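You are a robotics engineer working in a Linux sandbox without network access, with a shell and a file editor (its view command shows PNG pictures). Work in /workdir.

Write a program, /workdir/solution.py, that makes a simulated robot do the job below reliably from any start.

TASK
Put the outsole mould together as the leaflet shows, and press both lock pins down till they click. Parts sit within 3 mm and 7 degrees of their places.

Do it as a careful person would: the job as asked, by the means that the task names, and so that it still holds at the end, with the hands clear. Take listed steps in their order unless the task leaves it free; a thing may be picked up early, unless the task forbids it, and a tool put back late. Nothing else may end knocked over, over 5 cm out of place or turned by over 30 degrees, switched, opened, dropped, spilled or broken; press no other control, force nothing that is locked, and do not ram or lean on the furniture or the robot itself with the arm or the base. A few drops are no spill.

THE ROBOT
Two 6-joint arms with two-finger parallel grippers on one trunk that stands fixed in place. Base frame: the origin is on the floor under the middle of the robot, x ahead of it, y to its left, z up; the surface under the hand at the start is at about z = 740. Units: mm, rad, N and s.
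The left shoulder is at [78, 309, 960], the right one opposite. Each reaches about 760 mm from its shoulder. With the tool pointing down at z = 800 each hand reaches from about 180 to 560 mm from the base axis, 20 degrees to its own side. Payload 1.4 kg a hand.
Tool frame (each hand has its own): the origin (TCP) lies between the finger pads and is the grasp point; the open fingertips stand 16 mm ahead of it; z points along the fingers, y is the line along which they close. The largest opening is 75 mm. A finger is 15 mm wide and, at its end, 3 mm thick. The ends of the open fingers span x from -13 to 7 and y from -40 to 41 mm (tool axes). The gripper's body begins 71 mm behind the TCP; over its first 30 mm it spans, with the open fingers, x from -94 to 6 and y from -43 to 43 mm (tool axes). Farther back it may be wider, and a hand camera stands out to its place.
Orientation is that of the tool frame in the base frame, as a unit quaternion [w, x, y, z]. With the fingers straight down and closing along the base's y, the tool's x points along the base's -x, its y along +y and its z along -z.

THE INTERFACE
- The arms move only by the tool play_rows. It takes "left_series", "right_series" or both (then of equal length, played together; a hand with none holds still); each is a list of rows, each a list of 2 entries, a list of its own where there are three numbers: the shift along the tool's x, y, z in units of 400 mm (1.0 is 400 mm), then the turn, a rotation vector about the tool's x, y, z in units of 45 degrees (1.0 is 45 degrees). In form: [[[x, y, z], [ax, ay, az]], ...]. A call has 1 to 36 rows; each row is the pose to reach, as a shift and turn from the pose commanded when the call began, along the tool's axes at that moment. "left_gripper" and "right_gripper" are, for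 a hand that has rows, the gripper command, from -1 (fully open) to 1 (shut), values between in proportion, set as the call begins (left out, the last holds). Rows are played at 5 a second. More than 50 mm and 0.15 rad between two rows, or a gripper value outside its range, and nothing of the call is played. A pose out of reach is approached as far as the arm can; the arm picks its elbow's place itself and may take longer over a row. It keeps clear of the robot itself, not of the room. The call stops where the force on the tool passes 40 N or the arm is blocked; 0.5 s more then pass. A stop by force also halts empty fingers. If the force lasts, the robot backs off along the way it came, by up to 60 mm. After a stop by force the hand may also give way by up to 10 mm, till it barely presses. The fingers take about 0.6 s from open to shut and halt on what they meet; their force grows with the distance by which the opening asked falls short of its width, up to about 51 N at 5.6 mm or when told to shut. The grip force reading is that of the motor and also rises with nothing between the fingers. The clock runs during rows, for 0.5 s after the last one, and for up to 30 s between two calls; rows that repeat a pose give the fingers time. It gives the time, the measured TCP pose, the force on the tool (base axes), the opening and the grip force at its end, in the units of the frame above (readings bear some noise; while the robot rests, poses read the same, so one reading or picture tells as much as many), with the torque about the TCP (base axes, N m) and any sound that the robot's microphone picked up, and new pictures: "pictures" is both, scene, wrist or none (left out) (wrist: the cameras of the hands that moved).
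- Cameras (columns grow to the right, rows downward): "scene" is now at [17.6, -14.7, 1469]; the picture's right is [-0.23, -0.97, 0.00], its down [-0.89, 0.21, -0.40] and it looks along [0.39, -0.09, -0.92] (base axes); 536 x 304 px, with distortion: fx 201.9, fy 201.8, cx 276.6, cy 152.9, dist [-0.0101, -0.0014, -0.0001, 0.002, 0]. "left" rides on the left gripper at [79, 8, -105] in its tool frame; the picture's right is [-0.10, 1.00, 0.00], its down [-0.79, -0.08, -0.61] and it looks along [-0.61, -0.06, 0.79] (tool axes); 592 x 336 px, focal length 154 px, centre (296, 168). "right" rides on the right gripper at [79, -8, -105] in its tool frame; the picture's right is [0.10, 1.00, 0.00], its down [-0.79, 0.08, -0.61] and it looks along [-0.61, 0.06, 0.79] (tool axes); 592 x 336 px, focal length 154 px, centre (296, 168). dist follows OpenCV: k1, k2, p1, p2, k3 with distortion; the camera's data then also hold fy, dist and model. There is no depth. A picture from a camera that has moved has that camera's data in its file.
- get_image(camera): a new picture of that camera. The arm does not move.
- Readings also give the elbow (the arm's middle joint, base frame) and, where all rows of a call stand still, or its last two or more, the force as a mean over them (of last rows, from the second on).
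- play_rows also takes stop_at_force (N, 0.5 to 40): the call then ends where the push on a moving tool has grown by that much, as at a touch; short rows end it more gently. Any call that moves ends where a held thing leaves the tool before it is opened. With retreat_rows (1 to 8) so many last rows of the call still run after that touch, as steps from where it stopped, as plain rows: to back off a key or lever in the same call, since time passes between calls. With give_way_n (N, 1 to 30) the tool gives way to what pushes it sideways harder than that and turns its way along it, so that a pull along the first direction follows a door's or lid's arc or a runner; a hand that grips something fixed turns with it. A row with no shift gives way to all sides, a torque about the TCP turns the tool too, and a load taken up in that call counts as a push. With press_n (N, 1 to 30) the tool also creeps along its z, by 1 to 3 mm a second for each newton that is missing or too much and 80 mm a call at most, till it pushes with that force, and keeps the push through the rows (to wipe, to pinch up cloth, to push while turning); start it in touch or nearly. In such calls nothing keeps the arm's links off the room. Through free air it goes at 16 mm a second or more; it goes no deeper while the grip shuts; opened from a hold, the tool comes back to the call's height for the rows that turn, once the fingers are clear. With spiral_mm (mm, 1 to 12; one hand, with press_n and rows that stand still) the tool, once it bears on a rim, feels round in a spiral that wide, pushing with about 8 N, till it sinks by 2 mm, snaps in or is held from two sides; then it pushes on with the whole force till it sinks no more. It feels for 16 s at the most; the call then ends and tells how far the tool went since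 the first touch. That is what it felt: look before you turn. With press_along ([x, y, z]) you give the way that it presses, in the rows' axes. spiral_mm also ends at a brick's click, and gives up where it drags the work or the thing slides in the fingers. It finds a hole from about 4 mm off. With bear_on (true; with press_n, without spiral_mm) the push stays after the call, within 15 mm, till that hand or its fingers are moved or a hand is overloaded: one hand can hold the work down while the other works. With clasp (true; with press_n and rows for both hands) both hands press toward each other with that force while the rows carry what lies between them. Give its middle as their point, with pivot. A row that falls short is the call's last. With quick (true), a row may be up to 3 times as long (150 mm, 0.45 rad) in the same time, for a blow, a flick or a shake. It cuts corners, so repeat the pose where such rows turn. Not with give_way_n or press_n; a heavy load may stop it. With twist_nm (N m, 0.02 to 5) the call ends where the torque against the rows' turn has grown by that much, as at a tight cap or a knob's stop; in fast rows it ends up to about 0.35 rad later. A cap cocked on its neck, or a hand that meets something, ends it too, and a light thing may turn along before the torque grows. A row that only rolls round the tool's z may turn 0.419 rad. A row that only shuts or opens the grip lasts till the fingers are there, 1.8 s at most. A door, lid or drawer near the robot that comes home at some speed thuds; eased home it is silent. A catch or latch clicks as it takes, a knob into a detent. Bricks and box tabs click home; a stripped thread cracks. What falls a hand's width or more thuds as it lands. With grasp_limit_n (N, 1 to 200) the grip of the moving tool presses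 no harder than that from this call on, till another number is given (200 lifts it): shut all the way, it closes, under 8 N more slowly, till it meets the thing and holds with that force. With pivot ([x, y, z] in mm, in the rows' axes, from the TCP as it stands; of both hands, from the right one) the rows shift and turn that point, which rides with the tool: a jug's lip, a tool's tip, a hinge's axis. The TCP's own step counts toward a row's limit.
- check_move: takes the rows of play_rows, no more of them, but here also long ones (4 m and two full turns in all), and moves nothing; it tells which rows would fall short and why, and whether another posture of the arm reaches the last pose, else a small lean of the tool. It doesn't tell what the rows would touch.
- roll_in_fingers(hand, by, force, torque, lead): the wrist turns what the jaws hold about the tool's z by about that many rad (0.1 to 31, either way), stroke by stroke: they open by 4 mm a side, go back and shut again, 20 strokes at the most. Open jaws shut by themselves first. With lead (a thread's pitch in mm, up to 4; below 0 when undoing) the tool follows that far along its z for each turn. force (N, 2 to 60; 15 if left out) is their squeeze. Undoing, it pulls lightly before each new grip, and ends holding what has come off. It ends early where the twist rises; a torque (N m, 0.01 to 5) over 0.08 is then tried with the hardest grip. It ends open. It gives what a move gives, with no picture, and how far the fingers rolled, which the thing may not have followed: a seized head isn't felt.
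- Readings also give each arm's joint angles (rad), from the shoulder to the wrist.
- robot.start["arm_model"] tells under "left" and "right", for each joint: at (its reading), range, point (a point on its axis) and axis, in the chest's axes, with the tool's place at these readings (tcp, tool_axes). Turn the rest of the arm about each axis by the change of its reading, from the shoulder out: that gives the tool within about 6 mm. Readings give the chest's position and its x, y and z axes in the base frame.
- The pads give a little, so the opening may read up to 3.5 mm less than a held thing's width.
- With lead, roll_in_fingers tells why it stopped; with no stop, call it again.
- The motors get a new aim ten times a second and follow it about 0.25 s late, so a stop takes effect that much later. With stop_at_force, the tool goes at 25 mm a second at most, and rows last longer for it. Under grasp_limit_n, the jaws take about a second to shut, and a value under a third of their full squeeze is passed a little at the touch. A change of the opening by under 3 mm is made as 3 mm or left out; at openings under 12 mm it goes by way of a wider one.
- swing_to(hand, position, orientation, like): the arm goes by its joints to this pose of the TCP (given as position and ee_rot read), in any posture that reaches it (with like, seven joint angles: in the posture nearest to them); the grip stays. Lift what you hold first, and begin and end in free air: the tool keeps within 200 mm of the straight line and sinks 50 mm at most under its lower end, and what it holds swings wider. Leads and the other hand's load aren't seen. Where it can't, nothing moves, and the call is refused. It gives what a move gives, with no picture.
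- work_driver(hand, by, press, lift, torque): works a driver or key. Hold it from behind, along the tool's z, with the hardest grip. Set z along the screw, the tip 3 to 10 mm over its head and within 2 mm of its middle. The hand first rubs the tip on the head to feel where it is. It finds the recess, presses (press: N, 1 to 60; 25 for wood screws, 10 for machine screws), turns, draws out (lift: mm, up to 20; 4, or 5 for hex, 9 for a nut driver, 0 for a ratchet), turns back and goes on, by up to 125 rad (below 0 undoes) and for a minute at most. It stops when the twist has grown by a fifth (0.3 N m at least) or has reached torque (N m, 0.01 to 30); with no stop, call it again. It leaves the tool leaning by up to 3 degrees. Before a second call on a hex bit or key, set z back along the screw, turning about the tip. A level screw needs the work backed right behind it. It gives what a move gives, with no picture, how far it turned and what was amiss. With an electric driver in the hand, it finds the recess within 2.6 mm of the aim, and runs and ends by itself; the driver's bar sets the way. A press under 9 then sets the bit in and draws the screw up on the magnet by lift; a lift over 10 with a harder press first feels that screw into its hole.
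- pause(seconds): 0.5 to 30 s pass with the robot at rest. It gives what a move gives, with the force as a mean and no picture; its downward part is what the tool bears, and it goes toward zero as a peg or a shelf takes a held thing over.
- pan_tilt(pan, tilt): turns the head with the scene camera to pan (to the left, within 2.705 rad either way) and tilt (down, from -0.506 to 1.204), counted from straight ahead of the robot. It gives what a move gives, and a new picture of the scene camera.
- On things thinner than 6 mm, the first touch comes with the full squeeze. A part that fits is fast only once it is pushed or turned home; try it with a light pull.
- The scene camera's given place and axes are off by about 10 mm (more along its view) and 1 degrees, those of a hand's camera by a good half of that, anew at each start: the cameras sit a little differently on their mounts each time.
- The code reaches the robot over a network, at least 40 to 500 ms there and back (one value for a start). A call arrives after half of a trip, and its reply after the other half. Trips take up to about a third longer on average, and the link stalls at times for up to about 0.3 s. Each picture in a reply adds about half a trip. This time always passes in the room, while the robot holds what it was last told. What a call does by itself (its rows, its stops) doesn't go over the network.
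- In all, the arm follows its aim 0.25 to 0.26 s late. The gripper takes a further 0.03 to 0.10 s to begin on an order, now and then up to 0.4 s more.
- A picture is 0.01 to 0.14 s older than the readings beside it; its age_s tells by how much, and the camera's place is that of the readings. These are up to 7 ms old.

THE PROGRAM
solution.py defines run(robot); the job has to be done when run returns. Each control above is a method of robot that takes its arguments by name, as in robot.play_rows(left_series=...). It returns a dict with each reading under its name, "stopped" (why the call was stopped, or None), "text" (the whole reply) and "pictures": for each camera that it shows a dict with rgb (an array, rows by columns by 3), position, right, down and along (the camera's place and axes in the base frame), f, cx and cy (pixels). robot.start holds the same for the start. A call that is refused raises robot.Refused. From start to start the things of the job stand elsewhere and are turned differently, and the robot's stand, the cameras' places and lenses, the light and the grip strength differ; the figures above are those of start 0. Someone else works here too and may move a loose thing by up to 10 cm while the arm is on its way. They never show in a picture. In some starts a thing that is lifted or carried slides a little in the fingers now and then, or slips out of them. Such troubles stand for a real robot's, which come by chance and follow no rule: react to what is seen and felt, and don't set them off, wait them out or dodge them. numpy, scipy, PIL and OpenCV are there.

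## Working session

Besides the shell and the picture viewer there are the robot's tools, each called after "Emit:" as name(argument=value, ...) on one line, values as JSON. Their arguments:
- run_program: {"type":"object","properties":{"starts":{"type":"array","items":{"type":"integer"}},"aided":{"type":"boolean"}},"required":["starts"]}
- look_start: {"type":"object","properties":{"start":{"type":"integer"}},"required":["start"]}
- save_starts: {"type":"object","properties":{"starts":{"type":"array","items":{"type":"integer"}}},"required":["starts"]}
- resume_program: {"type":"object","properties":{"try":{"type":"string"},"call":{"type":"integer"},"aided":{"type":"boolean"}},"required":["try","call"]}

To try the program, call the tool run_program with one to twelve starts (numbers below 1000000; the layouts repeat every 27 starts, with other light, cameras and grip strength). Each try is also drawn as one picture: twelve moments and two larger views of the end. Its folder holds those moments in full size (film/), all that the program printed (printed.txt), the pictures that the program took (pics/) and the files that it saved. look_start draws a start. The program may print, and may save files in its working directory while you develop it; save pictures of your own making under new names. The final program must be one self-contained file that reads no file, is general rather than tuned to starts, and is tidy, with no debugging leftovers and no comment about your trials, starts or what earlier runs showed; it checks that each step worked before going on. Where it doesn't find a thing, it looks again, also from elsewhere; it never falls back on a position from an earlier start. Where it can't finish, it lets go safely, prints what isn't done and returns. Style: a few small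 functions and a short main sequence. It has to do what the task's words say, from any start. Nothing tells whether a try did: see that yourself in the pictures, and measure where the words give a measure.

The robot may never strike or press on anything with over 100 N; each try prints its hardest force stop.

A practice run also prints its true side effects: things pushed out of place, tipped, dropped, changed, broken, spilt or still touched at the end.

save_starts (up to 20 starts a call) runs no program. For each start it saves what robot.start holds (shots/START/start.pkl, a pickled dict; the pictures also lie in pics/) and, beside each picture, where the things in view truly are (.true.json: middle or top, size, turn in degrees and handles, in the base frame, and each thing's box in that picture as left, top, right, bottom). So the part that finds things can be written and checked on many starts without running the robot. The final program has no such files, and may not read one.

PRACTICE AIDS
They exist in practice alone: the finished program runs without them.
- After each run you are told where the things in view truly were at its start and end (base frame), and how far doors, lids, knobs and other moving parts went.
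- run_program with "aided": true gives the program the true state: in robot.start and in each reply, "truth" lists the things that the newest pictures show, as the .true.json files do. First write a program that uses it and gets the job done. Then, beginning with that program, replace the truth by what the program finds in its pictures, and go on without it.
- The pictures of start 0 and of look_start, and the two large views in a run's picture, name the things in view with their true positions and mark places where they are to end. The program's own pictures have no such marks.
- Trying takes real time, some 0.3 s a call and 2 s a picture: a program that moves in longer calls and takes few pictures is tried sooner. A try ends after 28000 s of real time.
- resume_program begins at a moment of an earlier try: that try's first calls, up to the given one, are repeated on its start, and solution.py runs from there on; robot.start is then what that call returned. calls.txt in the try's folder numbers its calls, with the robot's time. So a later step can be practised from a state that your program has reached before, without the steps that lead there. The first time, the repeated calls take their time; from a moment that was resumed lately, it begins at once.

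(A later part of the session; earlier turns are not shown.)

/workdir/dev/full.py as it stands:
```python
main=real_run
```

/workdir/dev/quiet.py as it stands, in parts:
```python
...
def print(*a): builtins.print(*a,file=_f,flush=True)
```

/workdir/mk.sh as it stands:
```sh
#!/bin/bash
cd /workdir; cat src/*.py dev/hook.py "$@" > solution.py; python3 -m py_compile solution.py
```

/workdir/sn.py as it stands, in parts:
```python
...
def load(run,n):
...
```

```bash
cd /workdir; cat src/50_arm.py src/60_cell.py src/90_main.py
```

```text
# ---------------------------------------------------------------- moving an arm

STICKING = np.array([4, 16, 13, 10, 7, 5]) / 1000
STIFFNESS = np.array([80, 80, 80, 10, 10, 10]) * 1000
LEVERS = np.array([450, 450, 350, 240, 170, 100])
OPEN, EMPTY = 75, 1.5
FINGERTIP = np.array([7, 0, 16])
HAND_BALLS = np.array([(0, 0, 0, 20), (-15, 0, -35, 45), (-44, 0, -90, 68), (60, 0, -105, 35), (-44, 0, -160, 55)])


class Arm(ArmModel):
    """Moves an arm in its joints' terms, leading each joint by what its friction holds back."""

    def __init__(self, robot, name):
        super().__init__(name, robot.start)
        self.robot, self.aim, self.heard, self.failures = robot, self.angles, '', []
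        self.leads = np.array([-STICKING, STICKING])
        self.rest = np.array([0.6 * self.side, 0, 0.3, 1.2, 0, 0])

    def solve(self, tools):
        """The joint readings at which the tool truly has these poses."""
        angles = joint_angles(inverse(self.root()) @ tools)
        return angles - self.bias(angles if angles.ndim == 1 else self.angles)

    def bearing(self, point):
        """The heading from the shoulder to a point."""
        return math.atan2(*(point - self.root()[:3, 3])[1::-1])

    def nearest(self, tool):
        return np.clip(self.solve(tool), JOINT_LOW + 0.03, JOINT_HIGH - 0.03)

    def strain(self, tools):
        """How awkward these poses are for the arm, or how like one that failed; infinite out of reach."""
        angles = self.solve(tools)
        room = np.minimum(angles - JOINT_LOW, JOINT_HIGH - angles)
        cost = (0.1 / np.maximum(room, 0.01)).sum(-1) + 0.7 * np.square(angles[..., 4:]).sum(-1)
        for stretched, scale in ((-0.3, 0.25), (-0.85, 0.07)):
            cost += np.square(np.maximum(stretched - angles[..., 2], 0) / scale)
        cost += sum(10 * np.exp(-np.square(angles - failure).sum(-1) / 0.15) for failure in self.failures)
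        return np.where(room.min(-1) > 0.07, cost, np.inf)

    def balls(self, angles):
        """Rows of middle and radius of balls that take in the hand and the forearm."""
        tool, _, pivots = chain(angles)
        middles = np.vstack([moved(tool, HAND_BALLS[:, :3]), np.linspace(pivots[2], pivots[3], 5)])
        return np.c_[moved(self.root(), middles), np.r_[HAND_BALLS[:, 3], np.full(5, 50)]]

    def gap(self, angles):
        """The room that these joint angles leave to the other arm."""
        mine, theirs = self.balls(angles)[:, None], self.other.balls(self.other.angles)
        return (norm((mine - theirs)[..., :3], axis=2) - (mine + theirs)[..., 3]).min()

    def rows(self, aims):
        start = inverse(chain(self.aim)[0])
        steps = [start @ chain(aim)[0] for aim in aims]
        return {self.name + '_series': [[list(step[:3, 3] / 400), list(rotation_vector(step[:3, :3]) / (45 * DEG))]
                                        for step in steps]}

    def is_parked(self):
        return norm(self.angles - self.rest) < 0.1

    def meets_other(self, path):
        """Asks the robot whether the other arm is in the way of a path."""
        if self.other.is_parked():
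            return False
        with contextlib.suppress(self.robot.Refused):
            return 'other arm' in self.robot.check_move(**self.rows(path[::-(len(path) // 36 + 1)][::-1]))['text']

    def play(self, aims, width=None, **options):
        """Plays rows through these joint aims."""
        aims = [aim for start, end in zip([self.aim, *aims], aims) for aim in self.sweep(start, end)]
        while len(aims) > 36:
            self.play(aims[:36], width)
            aims = aims[36:]
        if width is not None:
            options[self.name + '_gripper'] = float(np.clip(1 - 2 * width / OPEN, -1, 1))
        try:
            reply = self.robot.play_rows(**self.rows(aims), **options)
        except self.robot.Refused as refusal:
            raise Trouble(f'the {self.name} arm refused a move: {refusal}') from None
        self.read(reply)
        self.heard += str(reply.get('heard', ''))
        self.aim = self.angles if reply['stopped'] else np.array(aims[-1])
        if reply['stopped'] or 'out of reach' in reply['text']:
            self.settle_aim()
            if reply['stopped'] or np.abs(self.angles - aims[-1]).max() > 0.04:
                raise Trouble(f"the {self.name} arm fell short: {reply['stopped'] or 'out of reach'}")
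        if self.load and self.width < EMPTY:
            raise Trouble(f'the {self.load.name} slipped out of the fingers')
        return reply

    def settle_aim(self):
        """Makes the pose at which the arm stands its commanded pose."""
        tool = self.shoulder @ chain(self.angles)[0]
        turn = np.roll(Rotation.from_matrix(tool[:3, :3]).as_quat(), 1)
        with contextlib.suppress(self.robot.Refused):
            reply = self.robot.swing_to(hand=self.name, position=list(tool[:3, 3]), orientation=list(turn))
            self.aim = self.angles
            self.read(reply)

    def sweep(self, start, end, step=35):
        """Joint aims that lead evenly from start to end."""
        poses = [chain(angles)[0] for angles in np.linspace(start, end, 5)]
        twists = np.array([twist_between(a, b) for a, b in zip(poses, poses[1:])])
        count = 4 * max(norm(twists[:, :3], axis=1).max() / step, norm(twists[:, 3:], axis=1).max() / 0.12)
        return list(np.linspace(start, end, int(count) + 2)[1:])

    def line(self, start, end, step):
        """Joint aims that keep the tool on the straight line between two poses."""
        twist = twist_between(start, end)
        count = int(max(norm(twist[:3]) / step, norm(twist[3:]) / 0.07)) + 1
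        return [self.nearest(nudged(start, twist * (k + 1) / count)) for k in range(count)]

    def loading(self, angles, force, point):
        """How far the aims must lead the joints for a point of the hand to exert this force."""
        push = force @ self.root()[:3, :3]
        return np.r_[push, np.cross(chain(angles)[0][:3, :3] @ point, push)] @ jacobian(angles) / STIFFNESS

    def led(self, path):
        """The aims that lead each joint along a path against its friction and the load, and the share of each lead."""
        def carrying(angles):
            return self.loading(angles, self.load.weight * UP, self.load.pose[:3, 3]) if self.load else 0

        low, high = self.leads
        share, aims = np.clip((self.aim - self.angles - carrying(self.angles) - low) / (high - low), 0, 1), []
        for last, angles in zip([self.angles, *path], path):
            share = np.clip(share + (angles - last) * LEVERS, 0, 1)
            aims.append(angles + carrying(angles) + low + share * (high - low))
        return aims, share

    def follow(self, path, width=None):
        """Moves along a path through free air and learns the leads from what is missing at its end."""
        aims, share = self.led(path + path[-1:])
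        self.play(aims, width)
        missing = path[-1] - self.angles
        if np.abs(missing).max() < 0.025:
            self.leads += 0.3 * np.clip(missing, -0.01, 0.01) * [share == 0, share == 1]
            self.leads = np.clip(self.leads, np.outer((-2, 0.1), STICKING), np.outer((-0.1, 2), STICKING))

    def glide(self, tool, step=8):
        self.follow(self.line(self.tool(), tool, step))

    def creep(self, tool, push, tolerances):
        """Brings the load to its place in a tool pose in small steps, over it first and then down; gives what is left.

        Where it is held up, it pushes harder and harder until it has reached the given push.
        """
        def way(to):
            return (to @ self.load.pose - self.load.where())[:3, 3]

        force, nearest = np.zeros(3), norm(way(tool) / tolerances)
        for _ in range(24):
            if norm(way(tool) / tolerances) < 1 or norm(force) > push:
                break
            step = raised(tool, max(-way(tool)[2] - 2, 0))
            self.urge([(step, force, 1)] * 2)
            if norm(way(tool) / tolerances) < nearest - 0.6 / min(tolerances):
                force, nearest = force / 2, norm(way(tool) / tolerances)
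            else:
                force = force + push / 5.5 * unit(way(step))
        left = way(tool)
        self.settle_aim()
        return left

    def urge(self, steps):
        """Goes through steps of (tool pose, force, rows), loading the joints so that the load or fingertip pushes thus."""
        path, loads, start, before = [], [], self.tool(), np.zeros(3)
        point = self.load.pose[:3, 3] if self.load else FINGERTIP
        for tool, force, rows in steps:
            for share in np.arange(1, rows + 1) / rows:
                path.append(self.nearest(nudged(start, twist_between(start, tool) * share)))
                loads.append(self.loading(path[-1], before + (force - before) * share, point))
            start, before = tool, force
        return self.play(list(np.add(self.led(path)[0], loads)))

    def grip(self, width):
        self.play([self.aim] * 5, width)

    def squeeze(self):
        """Shuts the fingers gently before it shuts them hard, as a blow can fling a tapering part away."""
        self.settle_aim()
        for limit, rows in ((15, 7), (200, 3)):
            self.play([self.aim] * rows, 0, grasp_limit_n=limit)


# ---------------------------------------------------------------- keeping clear of things

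@functools.lru_cache(maxsize=None)
def gripper_points(width):
    """Rows of a point on the hand, in the tool's frame, and the room that it needs."""
    points = []
    for z in (16, 13, 9, 4, -3, -11, -22, -34, -45, -56):
        back = np.interp(z, (-56, -34, 13, 16), (-55, -42.6, -12.8, -8))
        thick = np.interp(z, (-50, -11, 14), (24, 7.4, 3.1))
        room = np.interp(z, (-56, 13), (6, 1))
        for x in np.linspace(back, 7, int((7 - back) / 8) + 2):
            points += [(x, side * (width / 2 + y), z, room) for side in (-1, 1) for y in (0, thick)]
    points += [(x, y, z, 8) for x in np.linspace(-94, 6, 8) for y in np.linspace(-43, 43, 7) for z in (-71, -101)]
    points += [(x, y, -105, 24) for x in (25, 50, 79) for y in (-14, 14)]
    return np.array(points + [(-44, 0, -135, 50), (-44, 0, -175, 60)])


def clearance(points, room, things):
    """The least spare room between these points and the table or any of the things."""
    least = (points[..., 2] - room).min()
    room = np.broadcast_to(room, points.shape[:-1])
    for thing in things:
        local = moved(inverse(thing.pose), points)
        near = (np.abs(local - thing.middle) < thing.extent + room[..., None] + 25).all(-1)
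        if near.any():
            least = min(least, *((prism.distance(local[near]) - room[near]).min() for prism in thing.prisms))
    return least


def hand_clearance(tools, widths, things):
    points = np.vstack([gripper_points(round(width)) for width in widths])
    return clearance(np.array([moved(tool, points[:, :3]) for tool in tools]), points[:, 3], things)


# ---------------------------------------------------------------- looking and finding

LOOSE = {'green': ['heel', 'arch', 'ball', 'toe'], 'pale': ['frame', 'lid'], 'brown': ['stocked rack', 'filler'],
         'yellow': ['stamp', 'bush'], 'red': ['lock pin'], 'copper': ['vent'], 'steel': ['guide pin']}
SURVEY = [(-300, -80), (-400, -170), (-380, 100), (-200, 110), (-100, -170),
          (220, -140), (380, -50), (280, 110), (70, 68), (-70, 68)]
ON_TABLE = np.array([3, 3, 0.2, 0.003, 0.003, 0.08])
IN_RACK = np.array([2, 2, 0.5, 0.01, 0.01, 0])
ABOUT = np.array([1, 1, 1, 1.5 * DEG, 1.5 * DEG, 1 * DEG])
ON_A_PART = np.array([3, 3, 2.5, 0.12, 0.12, 0.08])


def looking(point, distance, yaw, pitch):
    """The tool's pose and the camera's place for a look at a point just beyond the fingers."""
    axes = hand_axes(yaw, pitch)
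    eye = point - axes @ (-0.29, 0, 0.956) * distance
    return pose(eye - axes @ (79, 0, -105), axes), eye


class Cell(World):
    """The robot at the table: it travels, looks and finds the parts."""

    def __init__(self, robot):
        super().__init__([Arm(robot, 'right'), Arm(robot, 'left')])
        self.arm, self.watchers, self.eyes, self.leads = self.arms[0], [], [], []
        self.missing = [*LOOSE['green'], *LOOSE['pale'], *LOOSE['brown'], 'stamp', 'lock pin', 'lock pin']
        self.fallen, self.suspects = set(), set()
        self.add('next workplace', pose((-645, 0, 0)), np.zeros(6))

    def named(self, name):
        return [thing for thing in self.things if thing.name == name]

    def standing(self, but=None):
        return [thing for thing in self.things if not thing.holder and thing is not but]

    def obstacles(self, arm):
        load = arm.other.load
        return self.standing() + ([Thing(load.name, load.where())] if load else [])

    def path_clearance(self, arm, path, width):
        tools = [arm.root() @ chain(angles + arm.bias(arm.angles))[0] for angles in path]
        needed = min(15, arm.gap(arm.angles) - 5)
        least = min(hand_clearance(tools, {width, arm.width}, self.obstacles(arm)),
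                    *(tool[2, 3] - 50 for tool in tools), *(arm.gap(angles) - needed for angles in path))
        if arm.load:
            points = np.array([moved(tool @ arm.load.pose, arm.load.corners[::3]) for tool in tools])
            least = min(least, clearance(points, np.array(3), self.standing()))
        return least

    def travel(self, arm, tool, width=None):
        """Takes a hand to a pose, after the other hand has made room."""
        try:
            self.park(arm.other)
        except Trouble:
            self.park(arm)
            self.park(arm.other)
        self.arm, self.watchers = arm, []
        self.route(arm, tool, width)

    def route(self, arm, tool, width=None):
        """Goes up, across and down to a pose, no higher than is needed to keep clear of everything."""
        start, routes = arm.tool(), []
        for height, pull in itertools.product((0, 20, 45, 75, 110, 150), (0, 0.3, 0.7)):
            level = max(start[2, 3], tool[2, 3]) + height
            above = [raised(end, level - end[2, 3]) for end in (start, tool)]
            first, last = (arm.nearest(end) for end in above)
            middle = (first + last) / 2
            middle[1:4] += pull * (arm.rest - middle)[1:4]
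            across = [first, *arm.sweep(first, middle, 12), *arm.sweep(middle, last, 12)]
            room = self.path_clearance(arm, across, width or arm.width)
            path = [*arm.line(start, above[0], 20), first, *arm.sweep(first, middle), *arm.sweep(middle, last),
                    last, last, *arm.line(above[1], tool, 12)]
            if room >= 0 and not arm.meets_other(path):
                routes.append((room - level / 50, path))
                if room > 22:
                    break
        if not routes:
            raise Trouble(f'the {arm.name} hand has no free way')
        arm.follow(max(routes, key=lambda route: route[0])[1], width)

    def park(self, arm):
        if not arm.is_parked():
            self.route(arm, arm.tool(arm.rest))

    def picture(self, arm):
        reply = arm.play([arm.aim], pictures='wrist')
        self.age(arm)
        return View(arm, reply['pictures'][arm.name])

    def look(self, arm, view=None):
        """Takes a picture and fits to it all that is known and near."""
        view = view or self.picture(arm)
        things = [thing for thing in self.things if thing.prisms[0].tone
                  and norm(thing.where()[:3, 3] - view.camera[:3, 3]) < 300 + 2 * thing.extent[0]]
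        view.shares = dict.fromkeys(self.things, -1)
        if things:
            shares, kept = self.observe(view, things, least=0.62)
            if not kept:
                self.doubt((arm, 'wobble'), 3 * ARM_ERRORS['wobble'])
                shares, _ = self.observe(view, things)
            view.shares.update(zip(things, shares))
        for thing, share in view.shares.items():
            if share > 0.5:
                self.suspects.discard(thing)
            elif 0 <= share < 0.15:
                self.suspects.add(thing)
        return view

    def reconsider(self, view, thing, guesses, least):
        """Fits a thing anew from the best of these guesses of pose and spread, if more than least of its edges show."""
        before = thing.pose, self.covariance

        def fit(guess, least=2):
            thing.pose, self.covariance = guess[0], before[1].copy()
            self.doubt(thing, guess[1], afresh=not thing.holder)
            return self.observe(view, [thing], least=least)

        (share,), kept = fit(max(guesses, key=fit), least)
        if kept:
            view.shares[thing] = share
        else:
            thing.pose, self.covariance = before

    def look_at(self, point, distance, arms=None):
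        """Looks at a point from the best place near this distance, and not from where it did lately."""
        point, options = np.array(point, float), []
        for arm in arms or self.arms:
            for turn, pitch, farther in itertools.product((0, -25, 25, -55, 55), range(-30, 51, 10), (0, 40, 100, 180)):
                tool, eye = looking(point, distance + farther, arm.bearing(point) + turn * DEG, pitch * DEG)
                again = sum(max(0.8 - norm(unit(eye - point) - unit(before - point)), 0)
                            for before, aim in self.eyes[-12:] if norm(point - aim) < 30)
                cost = farther / 50 + ((pitch + 10) / 35) ** 2 + (arm is not self.arm) + 6 * again
                options.append((cost + arm.strain(tool), arm, tool, eye))
        round_it = point + np.array([(0, 0, 0), (22, 0, -6), (-22, 0, -6), (0, 22, -6), (0, -22, -6)])
        others = [thing for thing in self.standing() if clearance(point[None] * (1, 1, 0) + 15 * UP, np.zeros(1), [thing]) > 0]
        options = [(cost + hidden(round_it, eye, others) @ (6, 1, 1, 1, 1), arm, tool, eye)
                   for cost, arm, tool, eye in sorted(options, key=lambda option: option[0])[:120] if cost < np.inf]
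        for _, arm, tool, eye in sorted(options, key=lambda option: option[0]):
            if hand_clearance([tool], {OPEN}, self.standing()) > 12:
                self.eyes.append((eye, point))
                self.travel(arm, tool, OPEN)
                return self.look(arm)
        raise Trouble('no hand can look there')

    def watch(self, arm):
        """Sends the other hand to look at this one's load from the side, until one of them travels."""
        watcher, point, options = arm.other, arm.load.where()[:3, 3], []
        if self.watchers:
            return
        for distance, turn, pitch in itertools.product(range(230, 351, 30), range(-40, 41, 10), range(20, 61, 10)):
            tool = looking(point, distance, watcher.bearing(point) + turn * DEG, pitch * DEG)[0]
            cost = watcher.strain(tool) + 12 * (tool[:3, 1] @ arm.tool()[:3, 1]) ** 2 - 6 * tool[2, 2] + distance / 15
            if cost < np.inf:
                room = min(hand_clearance([tool], {0}, self.obstacles(watcher)), watcher.gap(watcher.solve(tool)) - 10)
                options.append((cost + max(32 - room, 0), tool))
        for _, tool in sorted(options, key=lambda option: option[0])[:3]:
            with contextlib.suppress(Trouble):
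                self.route(watcher, tool, 0)
                self.watchers = [watcher]
                return
        self.park(watcher)

    def find_mould(self, arm):
        """Finds the fixed base and learns the arm's errors from a few views of it."""
        for aside in (0, 60, -60):
            self.travel(arm, pose((-40 * arm.side + aside, -100, 240), hand_axes((90 - 15 * arm.side) * DEG, 15 * DEG)))
            view = self.picture(arm)
            if self.find_fingers(view) > 0.5 and self.find_base(view):
                break
        else:
            raise Trouble(f'the {arm.name} camera does not find the base')
        views = []
        for x, y, z, yaw, pitch in ((20, -100, 190, 15, 40), (100, -70, 150, -15, 20), (110, -130, 130, 55, 25),
                                    (40, -110, 120, 0, 30)):
            tool = pose((-arm.side * x, y, z), hand_axes((90 - arm.side * yaw) * DEG, pitch * DEG))
            if arm.strain(tool) < np.inf:
                self.travel(arm, tool)
                views.append(self.picture(arm))
                self.observe(views[-1], [self.base, None])
        return views

    def find_leaflet(self, views):
        turns = np.arange(-24, 25) * DEG
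        score, foot = views[0].search('leaflet foot', pose((0, 160, 0)), (0, 160), 160, turns, [self.base], views[1:])[0]
        if score < 0.1:
            raise Trouble('the leaflet is not to be seen')
        self.add('leaflet', foot @ pose(axes=rot_x(75 * DEG)), np.zeros(6))

    def get_ready(self):
        """Finds the mould with each hand, what stands in the way, and the parts."""
        right, left = self.arms
        views = self.find_mould(right)
        self.add('robot', right.root() @ inverse(right.shoulder), np.zeros(6))
        self.find_leaflet(views + self.find_mould(left))
        self.survey(self.missing)

    def recognise(self, view, names, spot, radius):
        """The name and pose of the part that fits best near the spot, if any does."""
        fits = [(1.05, None, None)]
        for name in set(names):
            for rest in rests(name) if name in self.fallen or name in RACK_SEATS else rests(name)[:1]:
                turns = [0] if name in ROUND and abs(rest[2, 2]) > 0.5 else np.arange(0, 360, 5) * DEG
                matches = view.search(name, pose(spot) @ rest, spot, radius, turns, self.standing())
                for _ in range(4):
                    if matches and matches[0][0] > 0.15:
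                        score, where = matches[0]
                        thing = self.add(name, where, ON_A_PART if spot[2] else ON_TABLE)
                        fits.append((min(0.25 + score / 2, 0.65) + self.observe(view, [thing], least=2)[0][0], name, where))
                        self.remove(thing)
                        matches = [match for match in matches if norm(twist_between(where, match[1])[3:]) > 0.6]
        return max(fits, key=lambda fit: fit[0])[1:]

    def forget(self, thing):
        """Counts a part as missing, to be looked for first where it was."""
        self.note(moved(thing.where(), thing.middle)[:2], [thing.name], 300 if thing.extent[0] > 100 else 160)
        self.missing.append(thing.name)
        self.remove(thing)

    def note(self, spot, names, distance):
        self.leads.append({'spot': spot, 'names': names, 'distance': distance, 'looks': 0})

    def rack_places(self, name):
        depth = 20 if name == 'guide pin' else 7
        return [self.named('rack')[0].pose @ pose((x, 0, RACK_TOP - depth)) for x in RACK_SEATS.get(name, ())]

    def stock_rack(self, view, where):
        """Expects the small parts in the rack's seats; the rack counts as found only if the bush is seen there."""
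        things = [self.add('rack', where, ON_TABLE)]
        self.observe(view, things)
        things += [self.add(name, place, IN_RACK) for name in RACK_SEATS for place in self.rack_places(name)]
        if self.observe(view, self.named('bush'))[0][0] < 0.45:
            self.missing.append('stocked rack')
            for thing in things:
                self.remove(thing)

    def ground(self, view, spot):
        """The point on top of a thing, or on the table, on which a part lies that appears at this spot."""
        for height in range(LID_TOP, 0, -1):
            point = np.c_[view.shadow(np.array([(*spot, 8)]), height + 8), height]
            if clearance(point - 0.5 * UP, np.zeros(1), self.standing()) < 0:
                return point[0]
        return np.r_[spot, 0]

    def follow_blobs(self, view, aim):
        """Recognises the missing things that are near enough in this view, and notes the rest for a closer look."""
        for tone, kinds in LOOSE.items():
            blobs = view.blobs(tone, self.standing()) if set(kinds) & set(self.missing) else []
            for area, spot in sorted(blobs, key=lambda blob: -blob[0]):
                names = [name for name in kinds if (name in self.missing or tone == 'green')
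                         and 0.25 < area / cv2.contourArea(np.float32(SHAPES[name][0].outline)) < 12]
                if clearance(np.array([(*spot, 9)]), np.array(8), self.standing()) < 0:
                    names = [name for name in names if name in self.fallen]
                if not set(names) & set(self.missing):
                    continue
                large = area > 2500 and tone != 'green'
                ground = self.ground(view, spot) if set(names) & self.fallen else np.r_[spot, 0]
                spot = ground[:2]
                near = norm(ground - view.camera[:3, 3]) < (380 if large else 230) or norm(spot - aim) < 25
                name, where = self.recognise(view, names, ground, 60 if large else 16) if near else (None, None)
                if name in self.missing:
                    self.missing.remove(name)
                    if name == 'stocked rack':
                        self.stock_rack(view, where)
                    else:
                        self.observe(view, [self.add(name, where, ON_A_PART if ground[2] else ON_TABLE)])
                if (not name or name in self.missing) and all(norm(spot - lead['spot']) > 25 for lead in self.leads):
                    self.note(spot, names, 300 if large else 160)

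    def survey(self, wanted):
        """Looks over the table until none of the wanted parts is missing; tells whether that came about."""
        spots = list(SURVEY)
        for _ in range(50):
            if not set(wanted) & set(self.missing):
                break
            leads = [lead for lead in self.leads if lead['looks'] < (2 if spots else 3) and set(lead['names']) & set(self.missing) & set(wanted)
                     and (lead['distance'] > 200 or self.named('rack'))
                     and all(norm(lead['spot'] - moved(thing.pose, thing.middle)[:2]) > 20 for thing in self.standing())]
            if leads:
                lead = min(leads, key=lambda lead: 1000 * lead['looks'] + norm(lead['spot'] - self.arm.tool()[:2, 3]))
                lead['looks'] += 1
                spot, distance = lead['spot'], lead['distance']
            elif spots:
                spot, distance = np.array(spots.pop(0)), 280
            else:
                break
            try:
                self.follow_blobs(self.look_at((*spot, 12), distance), spot)
            except Trouble:
                continue
        self.leads = []
        return not set(wanted) & set(self.missing)

    def peek(self, name):
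        """Looks for a round part that stands so close behind the base that only its shaded far rim shows."""
        prism, wall = SHAPES[name][0], self.base.extent[1]
        radius, spots, self.eyes = prism.outline[0, 0], [], []
        for x in (100, 50, 0, -50, -100):
            view = self.look_at((x, wall + 10, prism.top - 6), 170)
            rim = np.argwhere(view.plan_view('brown', (0, 0), 150, prism.top, 1, self.standing()) > 0)[:, ::-1] - 150
            rim = rim[(rim[:, 1] > wall) & (rim[:, 1] < wall + 3 * radius)]
            if len(rim) > 8:
                rim = rim[rim[:, 1] > rim[:, 1].max() - 2.5]
                spots.append((rim[:, 0].mean(), max(rim[:, 1].max() + 1.5 - radius, wall + radius), 0))
        if spots:
            self.missing.remove(name)
            self.add(name, pose(np.median(spots, 0)), ON_TABLE / 2)


# ---------------------------------------------------------------- the job

LOCKS = [seat for seat in SEATS if seat.name == 'lock pin']


def assemble(cell):
    cell.get_ready()
    for seat in SEATS:
        cell.fit(seat)
    cell.mend()
    for seat in LOCKS:
        cell.lock(seat)
    cell.mend()


def run(robot):
    cell = Fitter(robot)
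    try:
        assemble(cell)
    except Trouble as trouble:
        unfitted = [seat.name for seat in SEATS if seat not in cell.fitted]
        print(f'Not finished, as {trouble}. Not in place: {", ".join(unfitted) or "nothing"}. '
              f'Lock pins not pressed home: {len(LOCKS) - len(cell.locked)}.')
        with contextlib.suppress(Trouble):
            cell.recover()
    with contextlib.suppress(Trouble):
        cell.park(cell.arm)
```

```bash
cd /workdir; cat dev/hook.py; cat res.py
```

```text
# ======== development harness
import builtins, pickle, sys, time, traceback
np.set_printoptions(precision=2, suppress=True, linewidth=200)
_out = open('out.txt', 'w')
LOG = []
import re
def dbg(*a): builtins.print(f'[{len(LOG)}]', re.sub(r'(?<=[\[ ]) +','',' '.join(map(str,a))), file=_out, flush=True)
KEYS=set()
class Tap:
    def __init__(s, robot): s._r = robot; s.start = robot.start; s.Refused = robot.Refused; s.last = robot.start
    def __getattr__(s, name):
        f = getattr(s._r, name)
        def call(**kw):
            try: o = f(**kw)
            except s.Refused as e:
                LOG.append((name, kw, {'refused': str(e)})); dbg('REFUSED', name, e); raise
            LOG.append((name, kw, o)); s.last = o
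            if o.get('stopped'): dbg('STOPPED', o['stopped'][:150])
            for line in o['text'].split('\n'):
                if name!='check_move' and re.search('heard|reach',line): dbg('SOUND',line[:150])
            return o
        return call
NAMES={'heel tread plate':'heel','arch tread plate':'arch','ball tread plate':'ball','toe tread plate':'toe','size stamp':'stamp','heel filler':'filler','mould frame':'frame','mould lid':'lid','guide pin':'guide pin','air vent':'vent','pouring bush':'bush','lock pin':'lock pin'}
TAP=[]
def all_truth():
    for o in [TAP[0].start]+[l[2] for l in LOG]:
        t=o.get('truth') or []
        yield from (t['things'] if isinstance(t,dict) else t)
BASE=[]
def base_centre():
    if BASE: return BASE[0]
    for t in all_truth():
        if t['name']=='pouring bush': return np.array([t['centre'][0]+104,t['centre'][1]-324.7,740])
def truth_of(thing):
    B=base_centre(); m=moved(thing.where(),thing.middle)
    if B is None: return ''
    t=TAP[0].last.get('truth') or []
    c=[(rot_z(90*DEG)@(t['centre']-B),t) for t in (t['things'] if isinstance(t,dict) else t) if NAMES.get(t['name'])==thing.name]
    if not c: return ''
    p,t=min(c,key=lambda x:norm(x[0]-m)); return f"true err {np.round(m-p,1)} yaw {t['yaw']+90:.0f} tilt {t['tilt']}"
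def show(thing):
    w=thing.where(); return f"{thing.name} {np.round(w[:3,3],1)} yaw {heading(w)/DEG:.1f} up {np.round(w[:2,2]/DEG,1)} {truth_of(thing)}"
def drawview(world,view,things,scale=2,gain=1.2):
    im=cv2.resize(np.clip(view.rgb[...,::-1]*gain,0,255).astype(np.uint8),None,fx=scale,fy=scale,interpolation=cv2.INTER_CUBIC)
    for t in things:
        rows,tones=world.visible_edges(view,t) if t.prisms[0].tone else ([],0)
        if t.name=='leaflet':
            for x,y in view.pixels(moved(t.pose,t.corners[len(t.corners)//2:])): cv2.circle(im,(int(x*scale),int(y*scale)),1,(255,0,0),-1)
        if not len(rows): continue
        px=view.pixels(rows[:,0]); r,n,o,c,s=world.measure(view,t,world.covariance,0)
        for (x,y),oo,cc in zip(px,o,c):
            cv2.circle(im,(int(((x+.5)*scale-.5)*16),int(((y+.5)*scale-.5)*16)),12,(0,255,0) if cc>.3 and abs(oo)<1 else (0,0,255),-1,cv2.LINE_AA,4)
    return im
def wrap(cls,name):
    def deco(f):
        old=getattr(cls,name); setattr(cls,name,lambda s,*a,**k:f(old,s,*a,**k))
    return deco
@wrap(Cell,'look')
def _(old,s,arm,*a,**k):
    E={k:x.copy() for k,x in arm.errors.items()}; v=old(s,arm,*a,**k); E,arm.errors=arm.errors,E; T=arm.tool(); arm.errors=E; e=twist_between(T,arm.tool())
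    dbg('look',arm.name[0],np.round(arm.tool()[:3,3]),'inn',np.round(e[:3],1),' '.join(f'{t.name[:3]}{g*100:.0f}' for t,g in v.shares.items() if g>=0),f'q3 {arm.angles[2]:.1f} |',rel(arm) if arm.load else rel(arm.other) if arm.other.load else '')
    cv2.imwrite(f'o{len(LOG):04d}.jpg',drawview(s,v,s.things)); return v
@wrap(Cell,'recognise')
def _(old,s,view,names,spot,radius,*x):
    o2=s.observe; R=[]
    def obs(v,th,*a,**k): g=o2(v,th,*a,**k); R.append(f'{th[0].name}@{heading(th[0].pose)/DEG:.0f}:{g[0][0]:.2f}'); return g
    s.observe=obs
    try: n,w=old(s,view,names,spot,radius,*x)
    finally: del s.observe
    dbg('  recognise',np.round(spot),' '.join(sorted(R,key=lambda r:-float(r.split(':')[1]))[:3]),'->',n and show(Thing(n,w))); return n,w
SNAP={}
@wrap(Cell,'picture')
def _(old,s,arm):
    v=old(s,arm)
    SNAP[len(LOG)]=dict(arm=arm.name,cov=np.float32(s.covariance),things=[(t.name,t.pose.copy(),t.holder and t.holder.name) for t in s.things],
        arms={a.name:dict(errors={k:e.copy() for k,e in a.errors.items()},angles=a.angles,direction=a.direction,width=a.width,table_hue=a.table_hue,table_light=getattr(a,'table_light',None)) for a in s.arms})
    return v
_init=Trouble.__init__
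def _tinit(s,*a): _init(s,*a); dbg('TROUBLE',*a)
Trouble.__init__=_tinit
def rel(arm):
    t=arm.load
    return f"{t.name} {np.round(t.where()[:3,3],1)} up {np.round(t.where()[:2,2]/DEG,1)} yaw {heading(t.where())/DEG:.1f} {truth_of(t).split(' yaw')[0][5:]}" if t else f"T {np.round(arm.tool()[:3,3],1)}"
WATCH=[]
def watch():
    t=TAP[0].last.get('truth') or []; B=base_centre(); out=''
    for x in (t['things'] if isinstance(t,dict) else t) if WATCH else ():
        n=NAMES.get(x['name']); p=rot_z(90*DEG)@(x['centre']-B)
        if n in('vent','guide pin','lock pin') and p[2]>30 and abs(p[1])<40 and p[0]*WATCH[0]>0 and abs(p[0])<150:
            out+=f"{n[0].upper()}({p[0]:.0f},{p[1]:.0f},{p[2]-30*(n=='lock pin'):.0f})t{x['tilt']}"+(f"y{x['yaw']:.0f} " if n=='vent' else ' ')
    return out
def force(arm): return np.round(rot_z(90*DEG)@TAP[0].last[arm.name+'_wrist_force'],1)
@wrap(Arm,'glide')
def _(old,s,tool,*a,**k):
    r=old(s,tool,*a,**k); e=twist_between(tool,s.tool()); dbg('  glide err',np.round(e[:3],1),np.round(e[3:]/DEG,1),'F',force(s),rel(s)); return r
@wrap(Arm,'grip')
def _(old,s,w,**k):
    T=s.tool(); r=old(s,w,**k); dbg('  grip',round(w,1),'moved',np.round(s.tool()[:3,3]-T[:3,3],1),'w',s.width,rel(s),'leads',np.int32(s.leads.ravel()*1000)); return r
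@wrap(Arm,'squeeze')
def _(old,s):
    T=s.tool(); old(s); dbg('  grip 0 moved',np.round(s.tool()[:3,3]-T[:3,3],1),'w',s.width,rel(s))
CHUNK=[0]
@wrap(Arm,'urge')
def _(old,s,steps,*a,**k):
    if CHUNK[0]:
        def play(aims,**kk):
            del s.play
            for i in range(0,len(aims),CHUNK[0]):
                r=s.play(aims[i:i+CHUNK[0]],**kk); dbg('     .',i+CHUNK[0],'F',force(s),rel(s))
            return r
        s.play=play
    r=old(s,steps,*a,**k)
    if QUIET[0]: QUIET.append('%.1f,%.1f,%.0f'%(*(s.load.where()-steps[-1][0]@s.load.pose)[:2,3],s.load.where()[2,3])+(f'F{norm(steps[-1][1]):.1f}' if norm(steps[-1][1])>.5 else '')); return r
    e=twist_between(steps[-1][0],s.tool()); dbg('  urge  lag',np.round(e[:3],1),np.round(e[3:]/DEG,1),'F',force(s),rel(s),watch()); return r
KIN=[]
@wrap(Arm,'read')
def _(old,s,r):
    old(s,r); KIN.append((len(LOG),s.name,getattr(s,'aim',s.angles).copy(),s.angles.copy(),np.r_[r[s.name+'_wrist_force'],r[s.name+'_torque']],r.get(s.name+'_mean force'),r['t']))
def pitch_of(T): return round(math.atan2(-T[2,0],-T[2,2])/DEG)
def desc(h): return '-' if not h else f'{h.arm.name[0]} c{h.cost:.1f} w{h.width:.0f} p{pitch_of(h.start@h.grip)}/{pitch_of(h.goal@h.grip)} y{heading(-h.start@h.grip)/DEG:.0f}/{heading(-h.goal@h.grip)/DEG:.0f}'
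def state(s):
    return dict(v2=1,cov=s.covariance.copy(),things=[(t.name,t.pose.copy(),t.holder and t.holder.name) for t in s.things],arm=s.arm.name,missing=list(s.missing),fallen=set(s.fallen),origin=s.origin,base=base_centre(),
      locked=[SEATS.index(k) for k in s.locked],fitted=[(SEATS.index(k),s.things.index(t)) for k,t in s.fitted.items()],
      arms={a.name:{k:v for k,v in pickle.loads(pickle.dumps({k:v for k,v in a.__dict__.items() if k not in('robot','load','other')})).items()} for a in s.arms})
def restore(robot,S):
    c=Fitter(robot); A={a.name:a for a in c.arms}
    for t in list(c.things): c.remove(t)
    for name,where,h in S['things']:
        t=c.add(name,where.copy(),np.zeros(6)); t.holder=A.get(h)
        if h: A[h].load=t
    c.locked={SEATS[i] for i in S.get('locked',())}; c.origin=S.get('origin')
    c.base=c.things[0]; c.covariance=S['cov']; c.arm=A[S['arm']]; c.missing=S['missing']; c.fallen=S.get('fallen',set()); BASE.extend([S['base']] if S.get('base') is not None else []); c.fitted={SEATS[i if 'v2' in S else {10:11,11:12,12:10}.get(i,i)]:c.things[j] for i,j in S['fitted']}
    for h,d in S['arms'].items(): A[h].__dict__.update(d)
    if not c.named('robot'): c.add('robot',c.arms[0].root()@inverse(c.arms[0].shoulder),np.zeros(6))
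    return c
CHECK={}
@wrap(Fitter,'fit')
def _(old,s,seat):
    CHECK[SEATS.index(seat)]=(len(LOG),state(s)); dbg('=====',SEATS.index(seat),seat.name,'t',TAP[0].last['t']); old(s,seat); dbg('===== done',show(s.fitted[seat]))
@wrap(Fitter,'plan')
def _(old,s,thing,seat):
    t0=time.time(); h=old(s,thing,seat)
    if not h: dbg('== no plan',show(thing)); return h
    dbg('== plan',show(thing),'|',desc(h),f'o{h.opening:.0f} tilt{(h.start@h.grip)[2,1]:.2f}','->',h.seat and h.seat.name,np.round(h.goal[:3,3]),f'{time.time()-t0:.1f}s'); return h
@wrap(Fitter,'feel_in')
def _(old,s,arm,seat,goal,way,lean,aside,w):
    dbg('== feel',seat.name,np.round(way[:2],1),round(lean/DEG),aside,'goal',np.round(s.place_of(seat)[:3,3],1)); old(s,arm,seat,goal,way,lean,aside,w)
@wrap(Fitter,'sink')
def _(old,s,*a):
    r=old(s,*a); dbg('== sunk',r,np.round(a[0].load.where()[:3,3]-a[2][:3,3],1),truth_of(a[0].load)); return r
@wrap(Fitter,'check_load')
def _(old,s,arm,*a):
    p=arm.load.pose.copy(); old(s,arm,*a); e=twist_between(p,arm.load.pose)
    if norm(e[:3])>1.5 or norm(e[3:])>2*DEG: dbg('== slid',np.round(e[:3],1),np.round(e[3:]/DEG,1),rel(arm))
@wrap(Fitter,'drag')
def _(old,s,thing):
    CHECK['drag',len(LOG)]=(len(LOG),state(s)); dbg('== drag',show(thing)); old(s,thing); dbg('== dragged',show(thing))
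@wrap(Fitter,'recover')
def _(old,s):
    dbg('== recover',s.arm.width); old(s)
@wrap(Fitter,'press')
def _(old,s,pin):
    CHECK['press',len(s.locked)]=(len(LOG),state(s)); WATCH[:]=[pin.pose[0,3]]; dbg('== press',show(pin)); r=old(s,pin); dbg('== pressed',r,show(pin),watch()); WATCH[:]=[]; return r
@wrap(Fitter,'is_seated')
def _(old,s,thing,seat):
    r=old(s,thing,seat); dbg('== seated',r,show(thing)); return r
real_run=run
@wrap(Fitter,'steer')
def _(old,s,arm,*a):
    old(s,arm,*a); dbg('== steered',rel(arm),watch())
@wrap(Fitter,'thread')
def _(old,s,arm,seat,stance):
    WATCH[:]=[seat.place[0]]; CHECK['thread',SEATS.index(seat)]=(len(LOG),state(s)); dbg('== thread')
    try: old(s,arm,seat,stance); dbg('== caught',rel(arm),watch())
    finally: WATCH[:]=[]
@wrap(Fitter,'centre_lid')
def _(old,s,arm,seat,stance):
    old(s,arm,seat,stance); dbg('== centred hole',np.round((s.place_of(seat)[:3,3]-seat.place)[:2],2),'pin',np.round(arm.load.where()[:3,3]-(seat.place[0],0,0),2),watch())
@wrap(Arm,'meets_other')
def _(old,s,path):
    r=old(s,path)
    if r: dbg('== meets other',s.name)
    return r
QUIET=[0]
@wrap(Arm,'creep')
def _(old,s,tool,push,tol):
    n=len(LOG); QUIET[:]=[1]
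    try: r=old(s,tool,push,tol)
    finally: trace=QUIET[1:]; QUIET[:]=[0]
    dbg('  creep',len(LOG)-n,np.round(-r,1),rel(s),watch(),' '.join(trace)); return r
@wrap(Fitter,'watch')
def _(old,s,arm):
    old(s,arm); dbg('== watch',[(np.round(w.tool()[:3,3]),round(w.gap(w.angles)),round(norm((w.tool()@w.mount())[:3,3]-arm.load.where()[:3,3])),round(math.acos(abs(w.tool()[:3,1]@arm.tool()[:3,1]))/DEG),pitch_of(w.tool())) for w in s.watchers])
@wrap(Fitter,'mend')
def _(old,s):
    CHECK['mend',len(s.locked)]=(len(LOG),state(s)); dbg('===== mend'); old(s)
def run(robot):
    tap = Tap(robot)
    TAP.append(tap)
    try: main(tap)
    except Exception:
        dbg(traceback.format_exc()[-700:]); builtins.print(traceback.format_exc()[-150:])
    finally: pickle.dump((dict(robot.start), LOG), open('log.pkl', 'wb')); pickle.dump(SNAP,open('snap.pkl','wb')); pickle.dump(KIN,open('kin.pkl','wb')); pickle.dump(CHECK,open('check.pkl','wb'))
# res.py run key [seats expr] : builds solution.py that resumes at a check point
import pickle,sys,base64,zlib,os,numpy as np
run,key=sys.argv[1],eval(sys.argv[2]); n,S=pickle.load(open(f'/workdir/runs/{run}/check.pkl','rb'))[key]
if S.get('base') is None:
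    st,L=pickle.load(open(f'/workdir/runs/{run}/log.pkl','rb'))
    for o in [st]+[l[2] for l in L]:
        t=o.get('truth') or []
        b=[x for x in (t['things'] if isinstance(t,dict) else t) if x['name']=='pouring bush']
        if b: S['base']=np.array([b[0]['centre'][0]+104,b[0]['centre'][1]-324.7,740]); break
body=sys.argv[3] if len(sys.argv)>3 else '[c.fit(s) for s in SEATS if s not in c.fitted]; c.park(c.arm)'
open('/workdir/dev/res.py','w').write(f"import base64,zlib\ndef main(robot):\n    c=restore(robot,pickle.loads(zlib.decompress(base64.b64decode({base64.b64encode(zlib.compress(pickle.dumps(S)))!r}))))\n    {body}\n")
os.system('/workdir/mk.sh '+os.environ.get('X','')+' dev/res.py'); L=pickle.load(open(f'/workdir/runs/{run}/log.pkl','rb'))[1]
print('resume',run,'at call',len(open(f'/workdir/runs/{run}/calls.txt').readlines())-sum('refused' not in l[2] for l in L[n:]))
```

```bash
cd /workdir; python3 - <<'E'
import pickle,glob,re,collections
c=collections.Counter()
for f in ['runs/075_start13/log.pkl']:
    st,L=pickle.load(open(f,'rb'))
    for i,l in enumerate(L):
        t=l[2].get('text','') or l[2].get('refused','')
        for line in t.split('\n'):
            if 'other' in line or 'itself' in line: print(i,l[0],line[:300])
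E
cat t_meet.py | head -30; grep -n "meets other" runs/08*/out.txt | head
```

```text
611 play_rows right hand out of reach, approached as far as the arm can: row 21 (row 21: the arm would meet the other arm; short by 14.0 mm and 0.017 rad)
613 play_rows right hand out of reach, approached as far as the arm can: row 1 (row 1: the arm would meet the other arm; short by 15.0 mm and 0.017 rad)
615 play_rows right hand out of reach, approached as far as the arm can: row 1 (row 1: the arm would meet the other arm; short by 14.0 mm and 0.017 rad)
617 play_rows right hand out of reach, approached as far as the arm can: row 1 (row 1: the arm would meet the other arm; short by 14.0 mm and 0.017 rad)
622 play_rows right hand out of reach, approached as far as the arm can: row 2 (row 2: the arm would meet the other arm; short by 6.0 mm and 0.0 rad)
627 play_rows right hand out of reach, approached as far as the arm can: row 2 (row 2: the arm would meet the other arm; short by 9.0 mm and 0.0 rad)
632 play_rows right hand out of reach, approached as far as the arm can: row 2 (row 2: the arm would meet the other arm; short by 11.0 mm and 0.0 rad)
from sn import *
run='075_start13'
(st,L),S=files(run)
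c,a,v=load(run,610)
r,l=c.arms
for n in (611,612,613,614,616,619,620,621,622,623,628,633):
    o=L[n-1][2]
    if 'refused' in o: continue
    r.read(o); l.read(o)
    m,t=r.balls(r.angles)[:,None],l.balls(l.angles)
    g=norm((m-t)[...,:3],axis=2)-(m+t)[...,3]
    i,j=np.unravel_index(g.argmin(),g.shape)
    print(n,L[n-1][0],'gap',round(g.min()),i,j,np.round(m[i,0]),np.round(t[j]),'R',np.round(r.tool()[:3,3]),np.round(r.angles,2),'L',np.round(l.tool()[:3,3]),np.round(l.angles,2))
print(np.round(g))
```

```bash
cd /workdir; ./mk.sh dev/full.py; wc solution.py; cp -r src src_bak9
```

```text
  2291  13431 117141 solution.py
```

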